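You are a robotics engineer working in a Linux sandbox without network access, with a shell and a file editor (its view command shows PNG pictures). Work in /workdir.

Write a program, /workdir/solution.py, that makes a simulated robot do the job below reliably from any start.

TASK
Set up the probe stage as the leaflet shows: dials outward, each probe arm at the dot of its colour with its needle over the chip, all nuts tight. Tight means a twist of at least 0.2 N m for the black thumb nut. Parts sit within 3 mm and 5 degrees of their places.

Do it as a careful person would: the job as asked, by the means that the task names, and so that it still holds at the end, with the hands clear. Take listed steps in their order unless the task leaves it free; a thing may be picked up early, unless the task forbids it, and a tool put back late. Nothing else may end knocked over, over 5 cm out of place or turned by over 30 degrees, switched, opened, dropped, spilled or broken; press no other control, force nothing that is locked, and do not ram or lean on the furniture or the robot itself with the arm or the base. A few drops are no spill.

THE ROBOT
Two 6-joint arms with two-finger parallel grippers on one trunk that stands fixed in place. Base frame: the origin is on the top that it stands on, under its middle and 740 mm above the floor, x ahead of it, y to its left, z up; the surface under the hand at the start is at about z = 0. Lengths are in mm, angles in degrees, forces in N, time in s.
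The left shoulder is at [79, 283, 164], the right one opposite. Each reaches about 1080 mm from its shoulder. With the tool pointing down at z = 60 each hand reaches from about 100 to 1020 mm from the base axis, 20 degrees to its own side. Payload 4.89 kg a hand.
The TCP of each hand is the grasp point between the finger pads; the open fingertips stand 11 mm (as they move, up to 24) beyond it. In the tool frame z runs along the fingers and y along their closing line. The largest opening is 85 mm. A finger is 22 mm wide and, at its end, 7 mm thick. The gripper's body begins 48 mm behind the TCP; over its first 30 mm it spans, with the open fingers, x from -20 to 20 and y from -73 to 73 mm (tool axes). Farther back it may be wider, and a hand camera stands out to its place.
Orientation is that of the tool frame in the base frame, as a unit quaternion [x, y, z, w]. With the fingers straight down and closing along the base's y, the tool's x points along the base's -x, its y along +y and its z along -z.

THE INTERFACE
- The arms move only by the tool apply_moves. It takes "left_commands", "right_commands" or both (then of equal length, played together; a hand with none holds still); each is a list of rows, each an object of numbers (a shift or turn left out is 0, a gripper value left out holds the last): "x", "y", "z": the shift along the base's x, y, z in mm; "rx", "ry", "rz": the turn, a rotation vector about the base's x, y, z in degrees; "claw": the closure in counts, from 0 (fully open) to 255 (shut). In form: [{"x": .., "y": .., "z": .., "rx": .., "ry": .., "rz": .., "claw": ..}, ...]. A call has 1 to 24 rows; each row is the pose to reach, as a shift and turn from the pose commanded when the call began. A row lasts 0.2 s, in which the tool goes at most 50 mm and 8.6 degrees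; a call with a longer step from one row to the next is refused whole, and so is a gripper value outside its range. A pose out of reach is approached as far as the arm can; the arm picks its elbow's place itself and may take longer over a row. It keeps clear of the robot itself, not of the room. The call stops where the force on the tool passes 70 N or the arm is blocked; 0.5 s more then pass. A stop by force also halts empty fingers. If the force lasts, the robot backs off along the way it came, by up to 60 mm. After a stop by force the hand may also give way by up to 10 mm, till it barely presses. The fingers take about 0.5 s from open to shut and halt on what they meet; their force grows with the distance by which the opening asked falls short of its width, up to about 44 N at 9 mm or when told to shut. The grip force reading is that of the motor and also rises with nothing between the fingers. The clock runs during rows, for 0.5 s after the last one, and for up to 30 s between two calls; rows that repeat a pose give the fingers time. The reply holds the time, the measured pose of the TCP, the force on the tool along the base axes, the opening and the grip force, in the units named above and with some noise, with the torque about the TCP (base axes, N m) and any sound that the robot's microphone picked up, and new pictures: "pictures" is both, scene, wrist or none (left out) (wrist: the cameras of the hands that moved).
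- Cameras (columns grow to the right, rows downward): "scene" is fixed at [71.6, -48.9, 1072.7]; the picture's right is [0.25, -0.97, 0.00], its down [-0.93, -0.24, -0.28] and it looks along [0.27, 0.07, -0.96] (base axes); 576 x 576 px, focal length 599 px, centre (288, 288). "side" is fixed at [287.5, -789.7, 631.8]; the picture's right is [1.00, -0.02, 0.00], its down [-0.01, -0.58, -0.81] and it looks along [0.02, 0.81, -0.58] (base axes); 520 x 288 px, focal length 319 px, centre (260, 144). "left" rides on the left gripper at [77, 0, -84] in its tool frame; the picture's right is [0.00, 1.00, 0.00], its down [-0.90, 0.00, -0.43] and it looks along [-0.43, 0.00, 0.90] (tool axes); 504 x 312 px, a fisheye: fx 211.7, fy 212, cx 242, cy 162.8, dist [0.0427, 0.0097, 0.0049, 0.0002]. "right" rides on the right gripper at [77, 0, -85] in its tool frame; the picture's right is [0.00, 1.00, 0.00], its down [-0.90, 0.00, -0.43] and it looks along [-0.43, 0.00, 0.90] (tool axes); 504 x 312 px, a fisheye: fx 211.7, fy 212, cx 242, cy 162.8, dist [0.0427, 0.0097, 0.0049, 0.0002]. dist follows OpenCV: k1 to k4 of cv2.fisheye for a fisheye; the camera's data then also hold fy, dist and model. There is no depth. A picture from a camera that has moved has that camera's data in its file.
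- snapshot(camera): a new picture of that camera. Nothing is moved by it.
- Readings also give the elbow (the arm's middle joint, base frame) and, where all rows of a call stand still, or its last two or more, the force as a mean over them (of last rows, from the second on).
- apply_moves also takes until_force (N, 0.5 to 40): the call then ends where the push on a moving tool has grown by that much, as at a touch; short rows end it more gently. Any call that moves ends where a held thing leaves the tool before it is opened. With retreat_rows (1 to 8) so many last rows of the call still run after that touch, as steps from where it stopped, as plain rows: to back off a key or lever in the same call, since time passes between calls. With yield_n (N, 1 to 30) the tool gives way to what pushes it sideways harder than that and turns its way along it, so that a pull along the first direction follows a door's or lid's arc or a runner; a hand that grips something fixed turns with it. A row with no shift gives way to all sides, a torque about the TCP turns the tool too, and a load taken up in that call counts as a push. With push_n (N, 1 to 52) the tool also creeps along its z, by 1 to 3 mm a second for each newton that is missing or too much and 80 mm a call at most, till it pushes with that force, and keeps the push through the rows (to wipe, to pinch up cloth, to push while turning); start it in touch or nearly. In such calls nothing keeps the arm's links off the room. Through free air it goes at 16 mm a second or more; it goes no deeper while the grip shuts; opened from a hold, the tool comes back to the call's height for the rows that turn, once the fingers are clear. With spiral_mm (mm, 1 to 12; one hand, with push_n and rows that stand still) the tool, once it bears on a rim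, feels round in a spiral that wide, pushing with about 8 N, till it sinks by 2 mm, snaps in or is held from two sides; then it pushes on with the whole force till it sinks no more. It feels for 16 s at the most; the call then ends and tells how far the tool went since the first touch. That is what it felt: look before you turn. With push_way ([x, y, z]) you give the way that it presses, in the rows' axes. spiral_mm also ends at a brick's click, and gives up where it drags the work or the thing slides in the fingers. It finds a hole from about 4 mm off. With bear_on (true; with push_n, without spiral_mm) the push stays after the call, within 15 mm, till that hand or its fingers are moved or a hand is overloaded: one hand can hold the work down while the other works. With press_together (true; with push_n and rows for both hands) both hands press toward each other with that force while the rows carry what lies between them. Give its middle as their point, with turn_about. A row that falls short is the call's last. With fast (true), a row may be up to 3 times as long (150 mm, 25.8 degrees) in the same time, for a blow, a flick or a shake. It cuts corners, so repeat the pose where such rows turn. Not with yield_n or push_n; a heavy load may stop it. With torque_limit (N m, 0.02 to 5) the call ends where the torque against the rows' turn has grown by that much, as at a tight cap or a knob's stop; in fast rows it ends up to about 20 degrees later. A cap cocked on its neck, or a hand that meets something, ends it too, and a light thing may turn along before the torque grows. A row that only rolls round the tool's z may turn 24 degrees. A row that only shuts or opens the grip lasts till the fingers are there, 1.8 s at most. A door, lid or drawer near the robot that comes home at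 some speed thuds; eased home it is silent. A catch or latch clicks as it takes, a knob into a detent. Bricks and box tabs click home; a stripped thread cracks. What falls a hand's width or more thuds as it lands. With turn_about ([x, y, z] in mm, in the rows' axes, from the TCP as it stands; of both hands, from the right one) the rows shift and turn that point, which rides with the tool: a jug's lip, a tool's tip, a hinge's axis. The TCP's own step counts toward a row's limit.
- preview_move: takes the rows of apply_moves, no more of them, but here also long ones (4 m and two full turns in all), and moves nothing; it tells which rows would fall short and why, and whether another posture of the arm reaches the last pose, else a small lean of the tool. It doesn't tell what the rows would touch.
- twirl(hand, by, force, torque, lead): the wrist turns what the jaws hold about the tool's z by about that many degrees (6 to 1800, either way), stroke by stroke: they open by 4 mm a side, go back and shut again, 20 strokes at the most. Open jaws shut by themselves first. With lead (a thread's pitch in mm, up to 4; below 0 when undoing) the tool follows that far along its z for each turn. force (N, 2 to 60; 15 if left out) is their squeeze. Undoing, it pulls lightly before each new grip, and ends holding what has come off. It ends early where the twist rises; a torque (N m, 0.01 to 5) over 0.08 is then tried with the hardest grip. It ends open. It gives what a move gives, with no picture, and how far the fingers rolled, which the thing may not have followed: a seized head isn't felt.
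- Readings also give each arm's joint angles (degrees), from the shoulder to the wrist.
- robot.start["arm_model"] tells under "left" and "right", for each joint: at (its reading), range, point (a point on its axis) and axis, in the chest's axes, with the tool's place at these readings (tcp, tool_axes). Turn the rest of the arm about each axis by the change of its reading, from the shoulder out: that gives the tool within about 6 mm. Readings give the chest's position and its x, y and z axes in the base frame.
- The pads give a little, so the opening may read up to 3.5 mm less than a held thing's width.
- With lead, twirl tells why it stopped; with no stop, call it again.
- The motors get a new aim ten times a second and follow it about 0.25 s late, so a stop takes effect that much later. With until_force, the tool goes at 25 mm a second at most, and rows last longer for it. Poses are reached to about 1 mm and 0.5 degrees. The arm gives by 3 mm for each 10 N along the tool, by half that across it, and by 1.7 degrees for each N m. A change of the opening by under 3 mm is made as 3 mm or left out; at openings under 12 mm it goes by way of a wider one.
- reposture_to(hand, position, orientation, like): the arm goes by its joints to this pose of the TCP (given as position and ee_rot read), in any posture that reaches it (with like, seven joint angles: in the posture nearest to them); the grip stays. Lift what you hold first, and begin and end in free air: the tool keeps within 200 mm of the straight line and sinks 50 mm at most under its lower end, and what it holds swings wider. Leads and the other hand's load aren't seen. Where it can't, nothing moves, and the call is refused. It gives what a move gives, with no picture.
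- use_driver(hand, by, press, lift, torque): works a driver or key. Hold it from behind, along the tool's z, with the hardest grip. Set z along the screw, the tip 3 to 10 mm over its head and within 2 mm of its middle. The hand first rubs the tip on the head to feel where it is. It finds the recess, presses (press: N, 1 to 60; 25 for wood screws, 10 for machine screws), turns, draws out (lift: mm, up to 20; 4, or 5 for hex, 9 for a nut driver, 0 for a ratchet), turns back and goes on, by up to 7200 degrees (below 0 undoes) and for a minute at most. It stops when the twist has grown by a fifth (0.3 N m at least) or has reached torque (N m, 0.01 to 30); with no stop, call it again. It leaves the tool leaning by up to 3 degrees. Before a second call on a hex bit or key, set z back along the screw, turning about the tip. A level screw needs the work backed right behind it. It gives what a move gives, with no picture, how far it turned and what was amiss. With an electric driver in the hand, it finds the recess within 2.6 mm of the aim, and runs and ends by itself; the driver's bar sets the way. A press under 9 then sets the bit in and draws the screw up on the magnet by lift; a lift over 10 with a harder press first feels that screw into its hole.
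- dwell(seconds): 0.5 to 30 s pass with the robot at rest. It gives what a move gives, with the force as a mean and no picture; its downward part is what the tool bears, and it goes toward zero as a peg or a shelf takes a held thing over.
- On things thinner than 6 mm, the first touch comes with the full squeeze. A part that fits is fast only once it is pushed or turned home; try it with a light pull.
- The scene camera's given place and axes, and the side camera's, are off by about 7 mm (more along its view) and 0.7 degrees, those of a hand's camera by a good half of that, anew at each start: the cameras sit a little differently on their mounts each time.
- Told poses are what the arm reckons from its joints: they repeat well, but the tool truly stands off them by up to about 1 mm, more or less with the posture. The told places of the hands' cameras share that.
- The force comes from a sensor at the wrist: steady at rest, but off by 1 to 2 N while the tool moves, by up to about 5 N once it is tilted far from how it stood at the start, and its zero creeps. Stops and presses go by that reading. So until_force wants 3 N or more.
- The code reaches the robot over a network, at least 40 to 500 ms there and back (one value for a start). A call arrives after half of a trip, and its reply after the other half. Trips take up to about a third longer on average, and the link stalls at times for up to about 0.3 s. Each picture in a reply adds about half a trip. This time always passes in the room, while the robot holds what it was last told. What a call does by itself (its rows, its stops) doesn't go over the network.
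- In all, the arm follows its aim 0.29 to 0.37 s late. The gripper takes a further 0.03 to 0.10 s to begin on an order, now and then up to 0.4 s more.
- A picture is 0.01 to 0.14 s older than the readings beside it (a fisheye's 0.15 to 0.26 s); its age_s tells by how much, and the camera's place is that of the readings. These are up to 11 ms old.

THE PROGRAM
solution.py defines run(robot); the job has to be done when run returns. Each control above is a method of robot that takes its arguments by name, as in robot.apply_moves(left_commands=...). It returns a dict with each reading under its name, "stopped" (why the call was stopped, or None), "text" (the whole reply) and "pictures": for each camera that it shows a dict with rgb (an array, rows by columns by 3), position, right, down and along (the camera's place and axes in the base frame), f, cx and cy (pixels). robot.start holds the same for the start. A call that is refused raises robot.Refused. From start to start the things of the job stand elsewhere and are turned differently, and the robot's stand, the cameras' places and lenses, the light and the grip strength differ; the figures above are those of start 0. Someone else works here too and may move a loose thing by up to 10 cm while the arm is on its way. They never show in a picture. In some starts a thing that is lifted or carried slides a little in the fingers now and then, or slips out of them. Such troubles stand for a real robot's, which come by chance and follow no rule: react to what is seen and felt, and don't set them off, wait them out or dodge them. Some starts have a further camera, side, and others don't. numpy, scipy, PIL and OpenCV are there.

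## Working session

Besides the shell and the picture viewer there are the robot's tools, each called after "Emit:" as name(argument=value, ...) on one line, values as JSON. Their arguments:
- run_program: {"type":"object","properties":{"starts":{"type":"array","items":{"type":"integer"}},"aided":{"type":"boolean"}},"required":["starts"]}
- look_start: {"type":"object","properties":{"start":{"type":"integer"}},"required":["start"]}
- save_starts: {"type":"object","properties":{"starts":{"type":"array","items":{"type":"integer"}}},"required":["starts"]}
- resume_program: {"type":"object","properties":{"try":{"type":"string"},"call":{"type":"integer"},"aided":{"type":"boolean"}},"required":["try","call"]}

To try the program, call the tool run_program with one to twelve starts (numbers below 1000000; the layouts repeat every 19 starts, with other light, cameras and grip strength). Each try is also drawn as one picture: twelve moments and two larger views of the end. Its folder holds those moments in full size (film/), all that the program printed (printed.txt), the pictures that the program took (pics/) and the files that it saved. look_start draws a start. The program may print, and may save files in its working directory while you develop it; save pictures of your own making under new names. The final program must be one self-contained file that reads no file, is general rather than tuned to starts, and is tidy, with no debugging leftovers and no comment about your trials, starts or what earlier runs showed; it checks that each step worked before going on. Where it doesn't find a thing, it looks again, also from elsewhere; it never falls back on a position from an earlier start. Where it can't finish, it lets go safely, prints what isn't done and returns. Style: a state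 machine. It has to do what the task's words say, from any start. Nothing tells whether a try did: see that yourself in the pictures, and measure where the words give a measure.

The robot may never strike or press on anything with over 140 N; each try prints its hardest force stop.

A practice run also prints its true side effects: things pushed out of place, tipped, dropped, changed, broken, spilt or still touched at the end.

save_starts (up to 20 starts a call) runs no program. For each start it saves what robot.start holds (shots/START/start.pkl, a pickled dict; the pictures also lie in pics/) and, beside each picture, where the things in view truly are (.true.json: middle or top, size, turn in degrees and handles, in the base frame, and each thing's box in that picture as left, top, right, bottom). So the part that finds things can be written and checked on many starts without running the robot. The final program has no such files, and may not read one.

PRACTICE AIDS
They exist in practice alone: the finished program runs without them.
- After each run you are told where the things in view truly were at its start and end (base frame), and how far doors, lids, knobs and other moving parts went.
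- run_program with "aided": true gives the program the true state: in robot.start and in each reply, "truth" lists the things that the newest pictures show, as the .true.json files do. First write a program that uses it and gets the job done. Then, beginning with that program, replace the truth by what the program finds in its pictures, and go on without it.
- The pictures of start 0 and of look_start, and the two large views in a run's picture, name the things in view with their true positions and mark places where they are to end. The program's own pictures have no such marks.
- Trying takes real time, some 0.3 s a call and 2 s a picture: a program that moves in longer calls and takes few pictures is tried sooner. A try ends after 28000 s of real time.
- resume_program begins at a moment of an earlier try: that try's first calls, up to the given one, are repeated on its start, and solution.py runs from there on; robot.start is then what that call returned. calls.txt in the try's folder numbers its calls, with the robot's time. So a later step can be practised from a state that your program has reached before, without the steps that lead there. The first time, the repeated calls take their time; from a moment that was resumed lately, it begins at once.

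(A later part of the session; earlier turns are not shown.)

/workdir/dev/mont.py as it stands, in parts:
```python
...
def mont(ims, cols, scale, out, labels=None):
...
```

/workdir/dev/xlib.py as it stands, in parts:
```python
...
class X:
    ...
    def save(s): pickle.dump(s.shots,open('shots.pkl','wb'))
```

View /workdir/v/a.png

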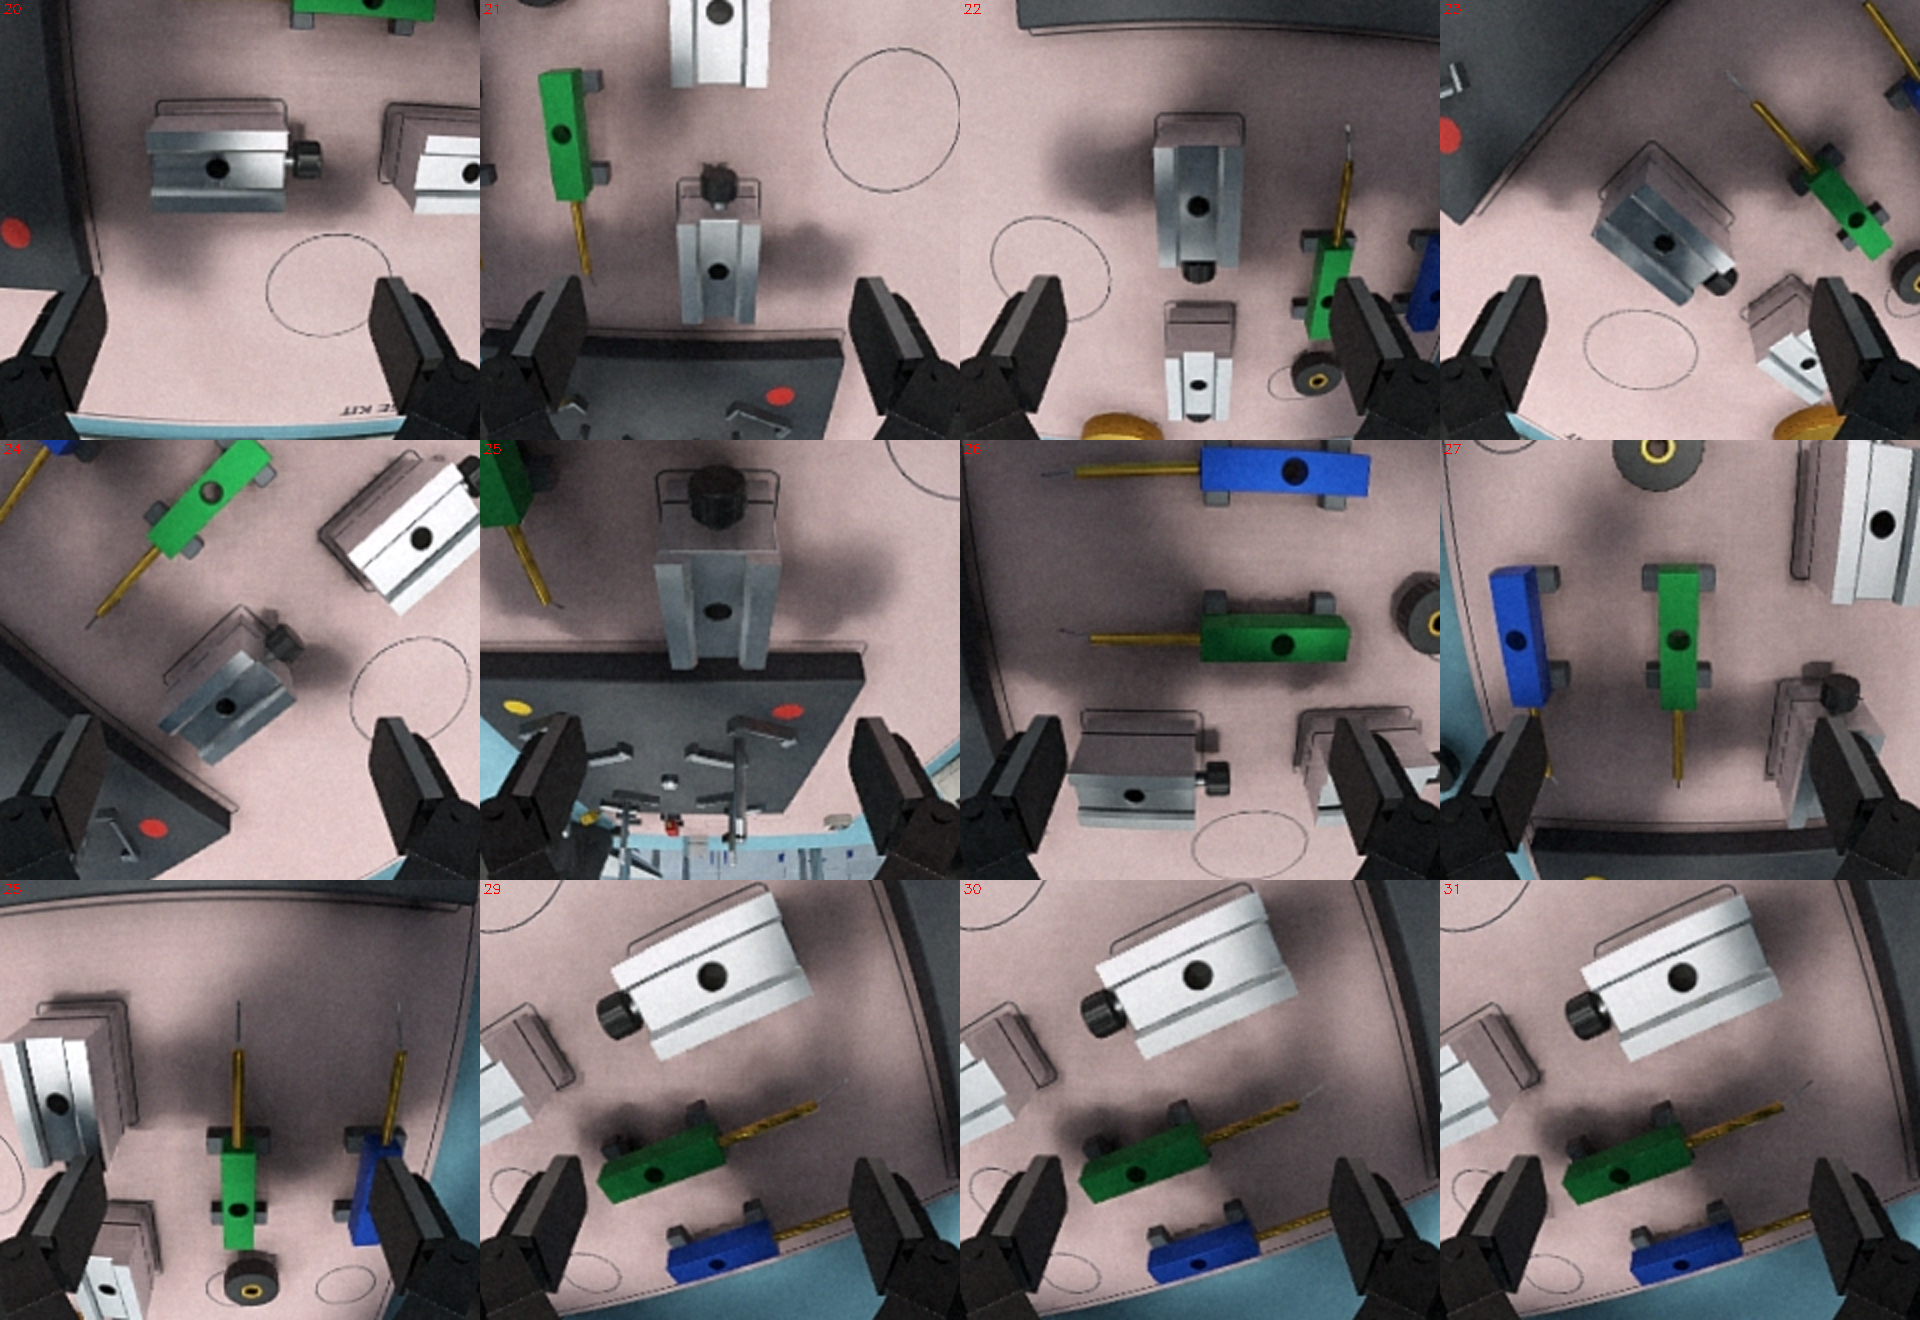

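View /workdir/v/b.png

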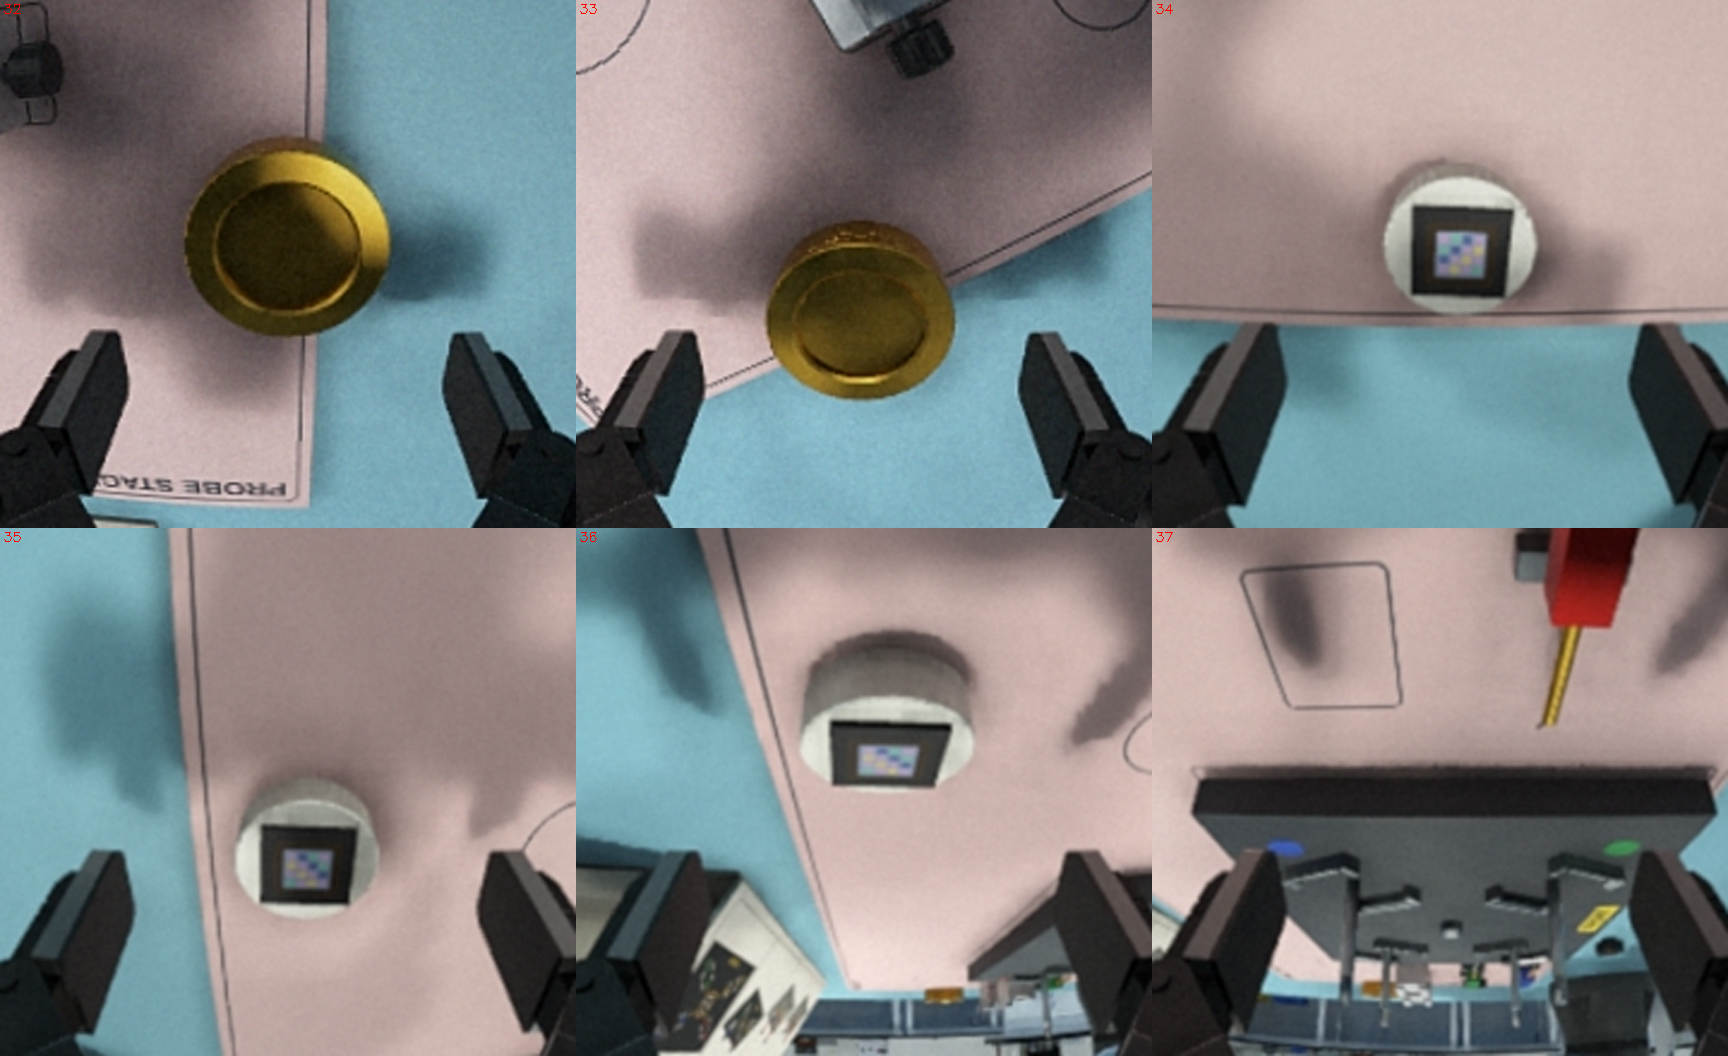

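```bash
cd /workdir; python3 -c "
import pickle,sys,cv2,numpy as np
sys.path.insert(0,'dev'); from mont import mont
S=pickle.load(open('runs/003_start1/shots.pkl','rb'))
g=lambda k:S[k]['pic']['rgb'][20:280,102:382,::-1][::-1,::-1]
ks=list(range(39,43))
mont([g(k) for k in ks],2,2.4,'v/a.png',ks)
"
```

```text
(no output)
```

View /workdir/v/a.png

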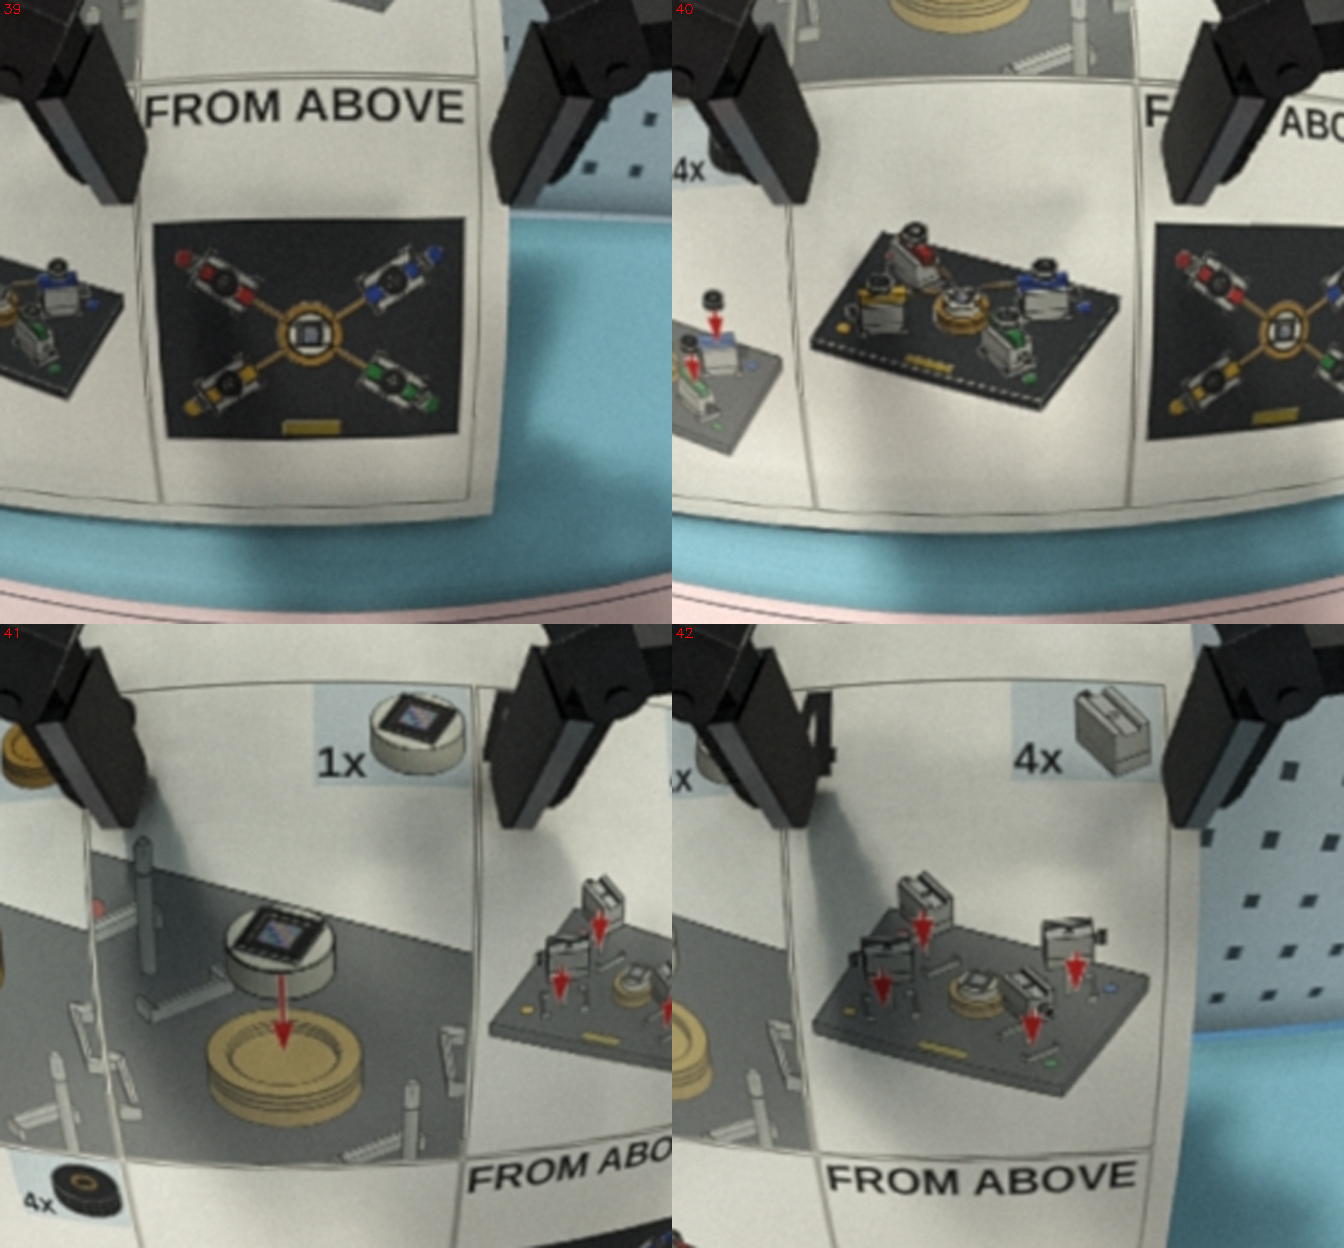

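```bash
cd /workdir; cat > dev/cam0.py <<'EOF'
import numpy as np, cv2, pickle
from scipy.spatial.transform import Rotation as Rot
from scipy.optimize import least_squares
from scipy import ndimage as ndi
np.set_printoptions(precision=2, suppress=True, linewidth=160)
class Cam:
    def __init__(s,pic,corr=np.zeros(6)):
        s.pic=pic; R=np.array([pic['right'],pic['down'],pic['along']]).T
        u,_,vt=np.linalg.svd(R); s.R0=u@vt; s.p0=np.array(pic['position'],float); s.set(corr)
    def set(s,c):
        s.R=s.R0@Rot.from_rotvec(c[3:],degrees=True).as_matrix(); s.p=s.p0+s.R0@c[:3]; return s
    def proj(s,P):
        q=(np.asarray(P,float)-s.p)@s.R; p=s.pic
        if 'dist' not in p: return np.stack([p['f']*q[...,0]/q[...,2]+p['cx'],p['f']*q[...,1]/q[...,2]+p['cy']],-1)
        r=np.hypot(q[...,0],q[...,1])+1e-9; t=np.arctan2(r,q[...,2]); k=p['dist']; t2=t*t
        d=t*(1+t2*(k[0]+t2*(k[1]+t2*(k[2]+t2*k[3]))))/r
        return np.stack([p['f']*q[...,0]*d+p['cx'],p['fy']*q[...,1]*d+p['cy']],-1)
    def plane(s,o,ex,ey,w,h,res):
        xs=(np.arange(int(w/res))+.5)*res-w/2; ys=(np.arange(int(h/res))+.5)*res-h/2
        P=np.array(o,float)+xs[None,:,None]*np.array(ex,float)+ys[:,None,None]*np.array(ey,float)
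        uv=s.proj(P).astype(np.float32)
        return cv2.remap(s.pic['rgb'],uv[...,0],uv[...,1],cv2.INTER_CUBIC),P
EOF
cat > dev/cal0.py <<'EOF'
import sys; sys.path.insert(0,'dev')
from cam0 import *
S=pickle.load(open('runs/003_start1/shots.pkl','rb'))
cols={'red':((68,105),lambda r,g,b:r-np.maximum(g,b)),'blue':((68,-105),lambda r,g,b:b-np.maximum(g,r)),'yellow':((-68,105),lambda r,g,b:np.minimum(r,g)-b),'green':((-68,-105),lambda r,g,b:g-np.maximum(r,b)*.8-8)}
obs=[]
for k in range(20):
    c=Cam(S[k]['pic'])
    for j,(n,(p,f)) in enumerate(cols.items()):
        im,P=c.plane([273+p[0],-10+p[1],22],[1,0,0],[0,1,0],44,44,.25)
        w=cv2.GaussianBlur(f(*im.astype(float).transpose(2,0,1)),(0,0),1.5)
        if w.max()<25: continue
        m=w>w.max()*.5; lab,nn=ndi.label(m); m=lab==lab.flat[w.argmax()]
        a=m.sum()/16; pts=P[m]; ev=np.sqrt(np.linalg.eigvalsh(np.cov(pts[:,:2].T)))*4
        if ev[0]/ev[1]>.9 and a>90: obs.append((k,j,c.proj(pts.mean(0)),a))
print(len(obs),np.median([o[3] for o in obs]))
cams=[Cam(s['pic']) for s in S[:20]]
def res(x):
    D=x[12:].reshape(4,3); r=[]
    for k,j,uv,a in obs: r.append(cams[k].set(x[:6] if k<10 else x[6:12]).proj(D[j])-uv)
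    return np.concatenate(r)
x0=np.r_[np.zeros(12),np.array([[273+p[0],-10+p[1],22] for p,f in cols.values()]).ravel()]
o=least_squares(res,x0,loss='soft_l1',f_scale=.3)
print(o.x[:12].reshape(2,6)); print(o.x[12:].reshape(4,3)-[273,-10,0]); r=o.fun.reshape(-1,2); print(np.abs(r).mean())
for k in range(20): print(k,[(ob[1],rr.round(1).tolist()) for ob,rr in zip(obs,r) if ob[0]==k])
np.save('dev/corr1.npy',o.x[:12].reshape(2,6))
EOF
python3 dev/cal0.py
```

```text
44 147.3125
[[-4.36  2.68  3.43 -0.16 -0.27  0.05]
 [ 0.82 -0.97 -9.56 -0.14 -0.04 -0.17]]
[[  64.46  103.09   26.33]
 [  64.61 -103.61   26.83]
 [ -64.77  102.79   26.8 ]
 [ -64.52 -103.9    26.48]]
0.18355267599269032
0 [(0, [-0.1, 0.2]), (1, [-0.6, 0.2]), (2, [-0.5, 0.4])]
1 [(0, [-0.3, -0.2]), (2, [-0.3, -0.2]), (3, [-0.1, 0.0])]
2 [(2, [-0.2, -0.4]), (3, [-0.2, -0.5])]
3 [(1, [0.1, 0.1]), (2, [0.2, 0.1]), (3, [0.3, 0.2])]
4 [(0, [0.1, 0.5]), (1, [0.6, 0.0]), (3, [0.1, 0.1])]
5 []
6 [(0, [0.1, -0.1]), (1, [0.2, -0.1]), (2, [0.1, -0.0]), (3, [0.3, -0.3])]
7 [(2, [-0.0, -0.2]), (3, [0.2, -0.1])]
8 []
9 []
10 [(0, [0.5, -0.3]), (1, [0.0, -0.1]), (2, [0.2, -0.2])]
11 [(0, [0.1, -0.0]), (2, [0.1, -0.0]), (3, [0.4, 0.1])]
12 [(0, [-0.1, 0.2]), (1, [0.1, 0.2]), (2, [-0.1, 0.2]), (3, [0.0, 0.1])]
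13 [(1, [-0.3, -0.1]), (2, [-0.1, 0.0]), (3, [-0.3, -0.1])]
14 [(0, [-0.1, -0.2]), (1, [-0.1, -0.6]), (3, [-0.2, -0.5])]
15 [(2, [-0.1, 0.3]), (3, [-0.3, -0.0])]
16 [(0, [-0.0, 0.1]), (1, [0.2, 0.1]), (2, [-0.1, 0.2]), (3, [0.0, 0.0])]
17 [(2, [0.2, 0.1]), (3, [0.0, 0.1])]
18 []
19 []
```

```bash
cd /workdir; cat > dev/t1.py <<'EOF'
import sys; sys.path.insert(0,'dev')
from cam0 import *; from mont import mont
S=pickle.load(open('runs/003_start1/shots.pkl','rb')); C=np.load('dev/corr1.npy')
cam=lambda k:Cam(S[k]['pic'],C[int(S[k]['cam']=='left')])
a=np.radians(32); u=np.array([-np.sin(a),-np.cos(a),0]); v=np.cross([0,0,1],u); c=np.array([273,-10,0.])
def grid(im,res,w,h,x0,y0):
    im=im[...,::-1].copy()
    for x in range(int(np.ceil(x0/10))*10,int(x0+w),10):
        px=int((x-x0)/res); im[:8,px]=(0,255,0); cv2.putText(im,str(x),(px-8,20),0,.35,(0,255,0),1)
    for y in range(int(np.ceil(y0/10))*10,int(y0+h),10):
        py=int((y-y0)/res); im[py,:8]=(0,255,0); cv2.putText(im,str(y),(10,py+4),0,.35,(0,255,0),1)
    return im
ims=[];L=[]
for k,z in ((5,31),(7,31),(15,31)):
    im,P=cam(k).plane(c+u*90+[0,0,z],u,v,90,60,.18); ims.append(grid(im,.18,90,60,45,-30)); L.append(k)
for k in (9,8,37):
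    cc=cam(k); base=c+u*86; d=base-cc.p; d[2]=0; d/=np.linalg.norm(d); ex=np.cross(d,[0,0,1])
    im,P=cc.plane(base+[0,0,55],ex,[0,0,-1],90,70,.18); ims.append(grid(im,.18,90,70,-45,-90)); L.append(k)
mont(ims,3,1,'v/a.png',L)
EOF
python3 dev/t1.py
```

```text
(no output)
```

View /workdir/v/a.png

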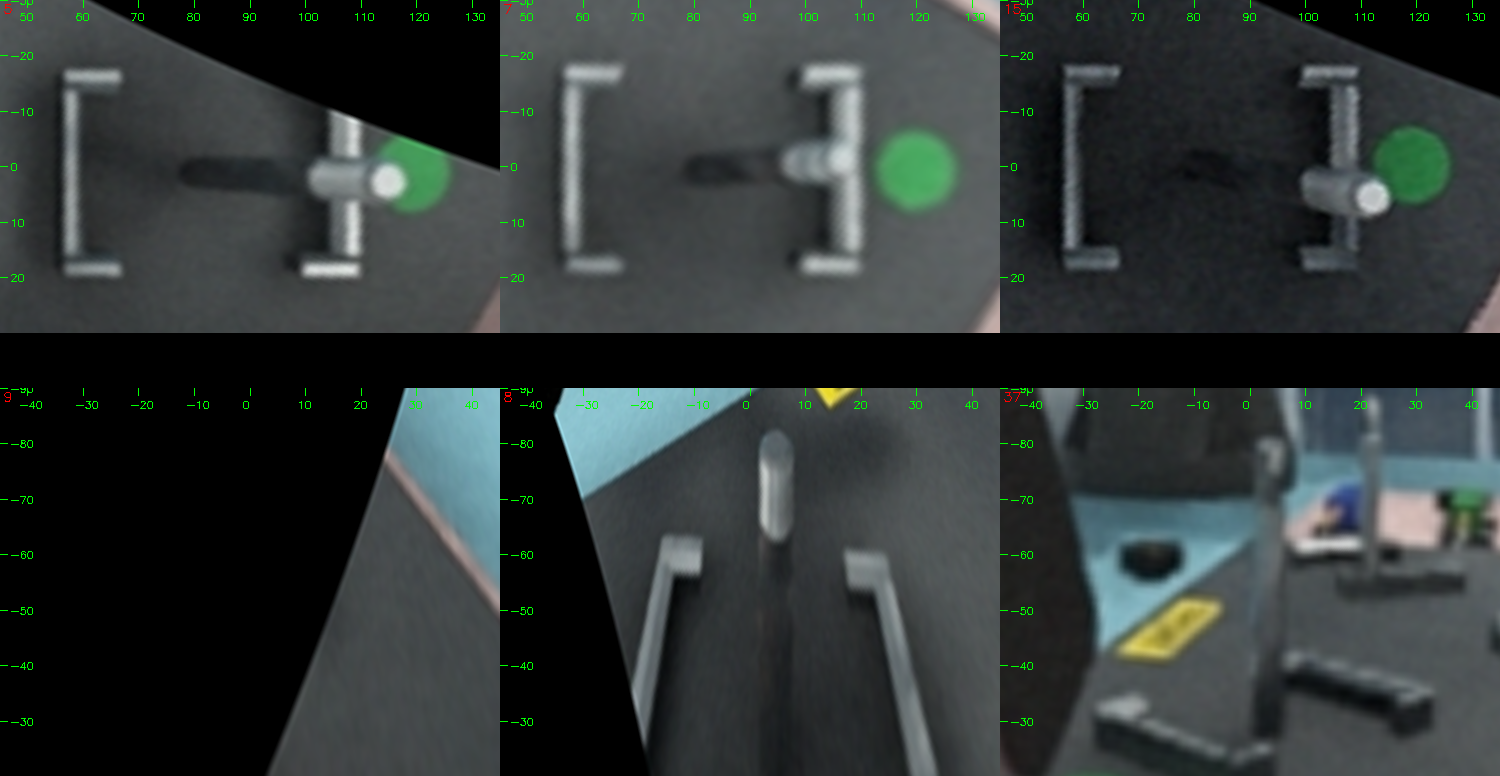

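```bash
cd /workdir; cat > dev/t2.py <<'EOF'
exec(open('dev/t1.py').read().split('ims=[]')[0])
ims=[];L=[]
def top(k,c,z,w=110,h=44,res=.17):
    im,P=cam(k).plane([c[0],c[1],z],[0,1,0],[1,0,0],w,h,res); ims.append(grid(im,res,w,h,-w/2,-h/2)); L.append(f'{k} z{z}')
def side(k,c,x,z0,w=110,h=44,res=.17):
    im,P=cam(k).plane([x,c[1],z0+15],[0,1,0],[0,0,-1],w,h,res); ims.append(grid(im,res,w,h,-w/2,-h/2-15)); L.append(f'{k} x{x}')
top(29,(306,187),42); top(20,(306,187),38)
side(26,(306,187),292,8); side(26,(306,187),306,8)
top(26,(250,203),28); top(28,(250,203),28)
side(26,(250,203),250,16); top(27,(244,288),22)
top(32,(355,360),24,h=60); 
im,P=cam(34).plane([454,-260,21],[0,1,0],[1,0,0],110,60,.17); ims.append(grid(im,.17,110,60,-55,-30)); L.append('chip')
mont(ims,2,1,'v/a.png',L)
EOF
python3 dev/t2.py
```

```text
(no output)
```

View /workdir/v/a.png

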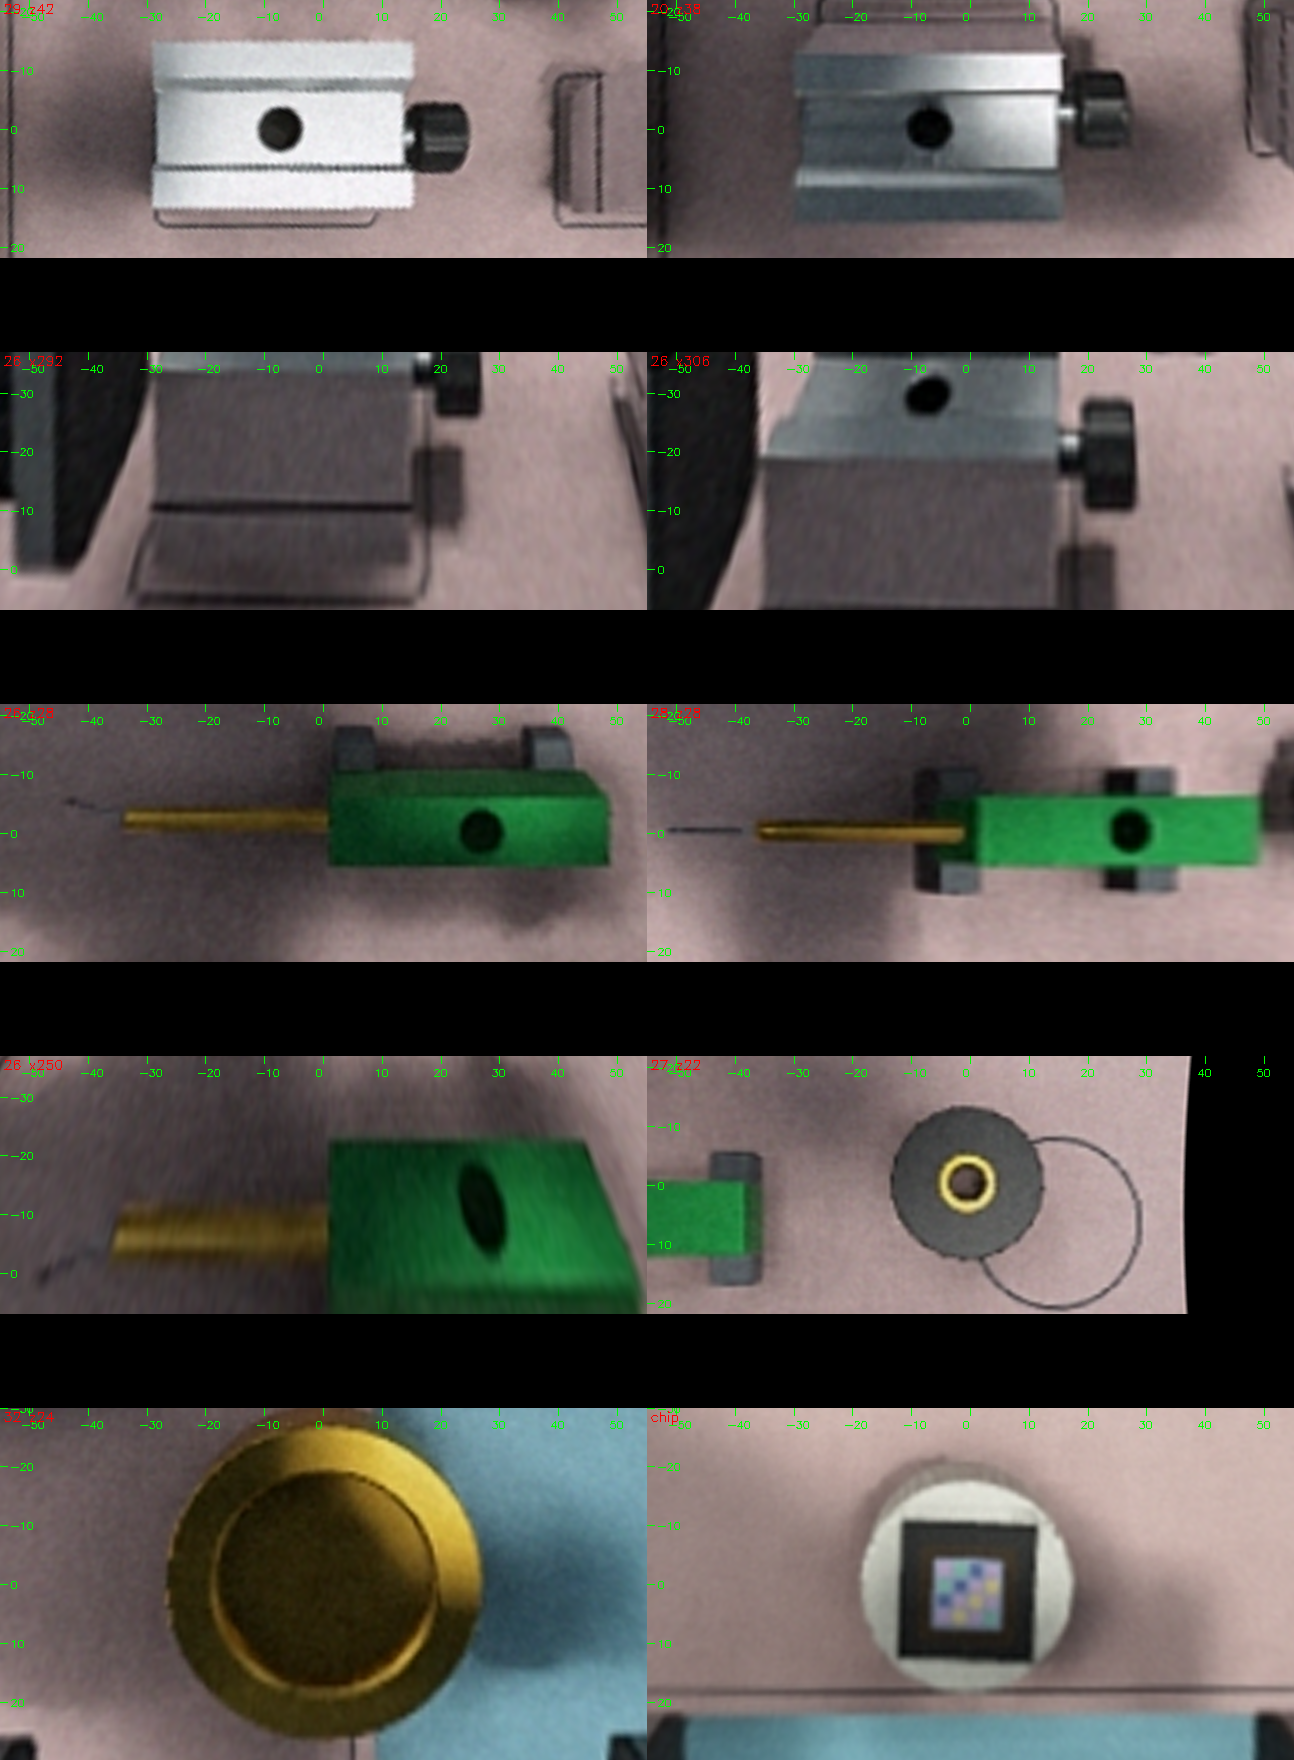

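```bash
cd /workdir; mkdir -p dev/src; cat > dev/src/10_geometry.py <<'EOF'
# --------------------------------------------------------------------------------------
# Geometry: poses are 4 x 4 matrices, lengths are in mm and angles in degrees
# --------------------------------------------------------------------------------------

X, Y, Z = np.eye(3)


def unit(v):
    v = np.asarray(v, float)
    return v / (np.linalg.norm(v, axis=-1, keepdims=True) + 1e-12)


def turn(axis, degrees):
    """Rotation matrix about an axis."""
    return cv2.Rodrigues(unit(axis) * math.radians(degrees))[0]


def turn_by(vector):
    """Rotation matrix of a rotation vector."""
    return cv2.Rodrigues(np.radians(np.asarray(vector, float)))[0]


def turn_vector(R):
    return Rotation.from_matrix(R).as_rotvec(degrees=True)


def angle(a, b):
    return math.degrees(math.acos(np.clip(unit(a) @ unit(b), -1, 1)))


def wrap(degrees, period=360):
    return (degrees + period / 2) % period - period / 2


def heading(v):
    return math.degrees(math.atan2(v[1], v[0]))


def pose(position=(0, 0, 0), R=None):
    T = np.eye(4)
    T[:3, 3] = position
    if R is not None:
        T[:3, :3] = R
    return T


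def inverse(T):
    return pose(-T[:3, :3].T @ T[:3, 3], T[:3, :3].T)


def apply(T, points):
    return np.asarray(points, float) @ T[:3, :3].T + T[:3, 3]


def shifted(T, shift):
    """The pose moved along the axes of the frame that it is given in."""
    return pose(T[:3, 3] + shift, T[:3, :3])


def nudged(T, step):
    """The pose moved by a shift and a rotation vector in its own axes."""
    return T @ pose(step[:3], turn_by(step[3:]))


def difference(A, B):
    """The shift and rotation vector, in the axes of A, that lead from A to B."""
    D = inverse(A) @ B
    return np.r_[D[:3, 3], turn_vector(D[:3, :3])]


def between(A, B, share):
    vector = turn_vector(B[:3, :3] @ A[:3, :3].T)
    return pose(A[:3, 3] + share * (B[:3, 3] - A[:3, 3]), turn_by(share * vector) @ A[:3, :3])


def frame_along(z, y_hint=Y):
    """Axes with the given z, and with y as near to the hint as can be."""
    z = unit(z)
    x = np.cross(y_hint, z)
    x = unit(x if np.linalg.norm(x) > 1e-6 else np.cross(z, [0.6, 0.0, 0.8]))
    return np.column_stack([x, np.cross(z, x), z])


class Solids:
    """A set of boxes and cylinders; a cylinder stands along the z axis of its frame."""

    def __init__(self, frames=(), halves=(), rounds=()):
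        self.frames = np.array(frames, float).reshape(-1, 4, 4)
        self.halves = np.array(halves, float).reshape(-1, 3)
        self.rounds = np.array(rounds, bool)

    def __add__(self, other):
        return Solids(np.concatenate([self.frames, other.frames]),
                      np.concatenate([self.halves, other.halves]),
                      np.concatenate([self.rounds, other.rounds]))

    def at(self, T):
        return Solids(T @ self.frames, self.halves, self.rounds)

    def grown(self, margin):
        return Solids(self.frames, self.halves + margin, self.rounds)

    def near(self, point, radius):
        keep = self.distances(np.array([point], float))[:, 0] < radius
        return Solids(self.frames[keep], self.halves[keep], self.rounds[keep])

    def local(self, points):
        return (points[None] - self.frames[:, None, :3, 3]) @ self.frames[:, :3, :3]

    def distances(self, points):
        local = self.local(points)
        q = np.abs(local) - self.halves[:, None]
        r = self.rounds
        q[r, :, 0] = np.hypot(local[r, :, 0], local[r, :, 1]) - self.halves[r, :1]
        q[r, :, 1] = -1e3
        return np.linalg.norm(np.maximum(q, 0), axis=2) + np.minimum(q.max(axis=2), 0)

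    def distance(self, points):
        """Signed distance of each point from the nearest solid."""
        points = np.asarray(points, float).reshape(-1, 3)
        return self.distances(points).min(axis=0, initial=1e3)

    def hide(self, points, eye):
        """Tells for each point whether a solid stands between it and the eye."""
        start = self.local(points)
        way = self.local(eye[None]) - start + 1e-9
        ends = np.stack([(-self.halves[:, None] - start) / way, (self.halves[:, None] - start) / way])
        enter, leave = ends.min(axis=0), ends.max(axis=0)
        r = self.rounds
        a = (way[r, :, :2] ** 2).sum(axis=2)
        b = (way[r, :, :2] * start[r, :, :2]).sum(axis=2)
        c = (start[r, :, :2] ** 2).sum(axis=2) - self.halves[r, :1] ** 2
        root = np.sqrt(np.maximum(b * b - a * c, 0))
        enter[r, :, 0], leave[r, :, 0] = (-b - root) / a, (-b + root) / a
        return (np.maximum(enter.max(axis=2), 0) < np.minimum(leave.min(axis=2), 1)).any(axis=0)

    def surface(self, spacing):
        """Points all over the surfaces, edges included."""
        clouds = []
        for T, half, is_round in zip(self.frames, self.halves, self.rounds):
            ticks = [np.linspace(-1, 1, int(2 * h / spacing) + 2) for h in half]
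            grid = np.stack(np.meshgrid(*ticks), axis=-1).reshape(-1, 3)
            grid = grid[np.abs(grid).max(axis=1) == 1]
            if is_round:
                grid[:, :2] = unit(grid[:, :2]) * np.abs(grid[:, :2]).max(axis=1, keepdims=True)
            clouds.append(apply(T, grid * half))
        return np.concatenate(clouds)


def box(low, high):
    low, high = np.array(low, float), np.array(high, float)
    return Solids([pose((low + high) / 2)], [np.abs(high - low) / 2], [False])


def cylinder(a, b, radius):
    a, b = np.array(a, float), np.array(b, float)
    return Solids([pose((a + b) / 2, frame_along(b - a))],
                  [[radius, radius, np.linalg.norm(b - a) / 2]], [True])


def bar(a, b, width, thickness):
    """A box from a to b whose width lies along x."""
    a, b = np.array(a, float), np.array(b, float)
    return Solids([pose((a + b) / 2, frame_along(b - a, X))],
                  [[thickness / 2, width / 2, np.linalg.norm(b - a) / 2]], [False])


EOF
cat > dev/src/00_head.py <<'EOF'
"""Sets up the probe stage: chuck, chip carrier, positioners, probe arms and thumb nuts."""

import itertools
import math

import cv2
import numpy as np
from scipy import ndimage
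from scipy.spatial.transform import Rotation

EOF
cat > dev/t3.py <<'EOF'
exec(open('dev/t1.py').read().split('ims=[]')[0])
# gripper as seen from the other hand / scene
import glob
S0=pickle.load(open('runs/002_start0/shots.pkl','rb'))
ims=[];L=[]
for i in (16,7,4,12):
    d=pickle.load(open(f'shots/{i}/start.pkl','rb')); c=Cam(d['pictures']['scene'])
    if i==16:
        im,P=c.plane([0,0,100],[1,0,0],[0,0,-1],300,260,.6); ims.append(im[...,::-1].copy()); L.append('xz')
        d2=pickle.load(open(f'shots/0/start.pkl','rb')); c2=Cam(d2['pictures']['side'])
        im,P=c2.plane([0,0,100],[1,0,0],[0,0,-1],300,260,.6); ims.append(im[...,::-1].copy()); L.append('xz')
    else:
        im,P=c.plane([0,0,100],[1,0,0],[0,0,-1],300,260,.6) if i==7 else c.plane([0,0,90],[1,0,0],[0,-1,0],300,260,.6); ims.append(im[...,::-1].copy()); L.append(i)
d=pickle.load(open(f'shots/0/start.pkl','rb')); c=Cam(d['pictures']['scene'])
im,P=c.plane([0,0,0],[1,0,0],[0,-1,0],300,260,.6); ims.append(im[...,::-1].copy()); L.append('z0')
for im in ims:
    for t in range(-150,151,50): 
        cv2.line(im,(int((t+150)/.6),0),(int((t+150)/.6),433),(0,255,0),1)
        if abs(t)<130: cv2.line(im,(0,int((t+130)/.6)),(500,int((t+130)/.6)),(0,255,0),1)
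mont(ims,3,1,'v/a.png',L)
EOF
python3 dev/t3.py
```

```text
(no output)
```

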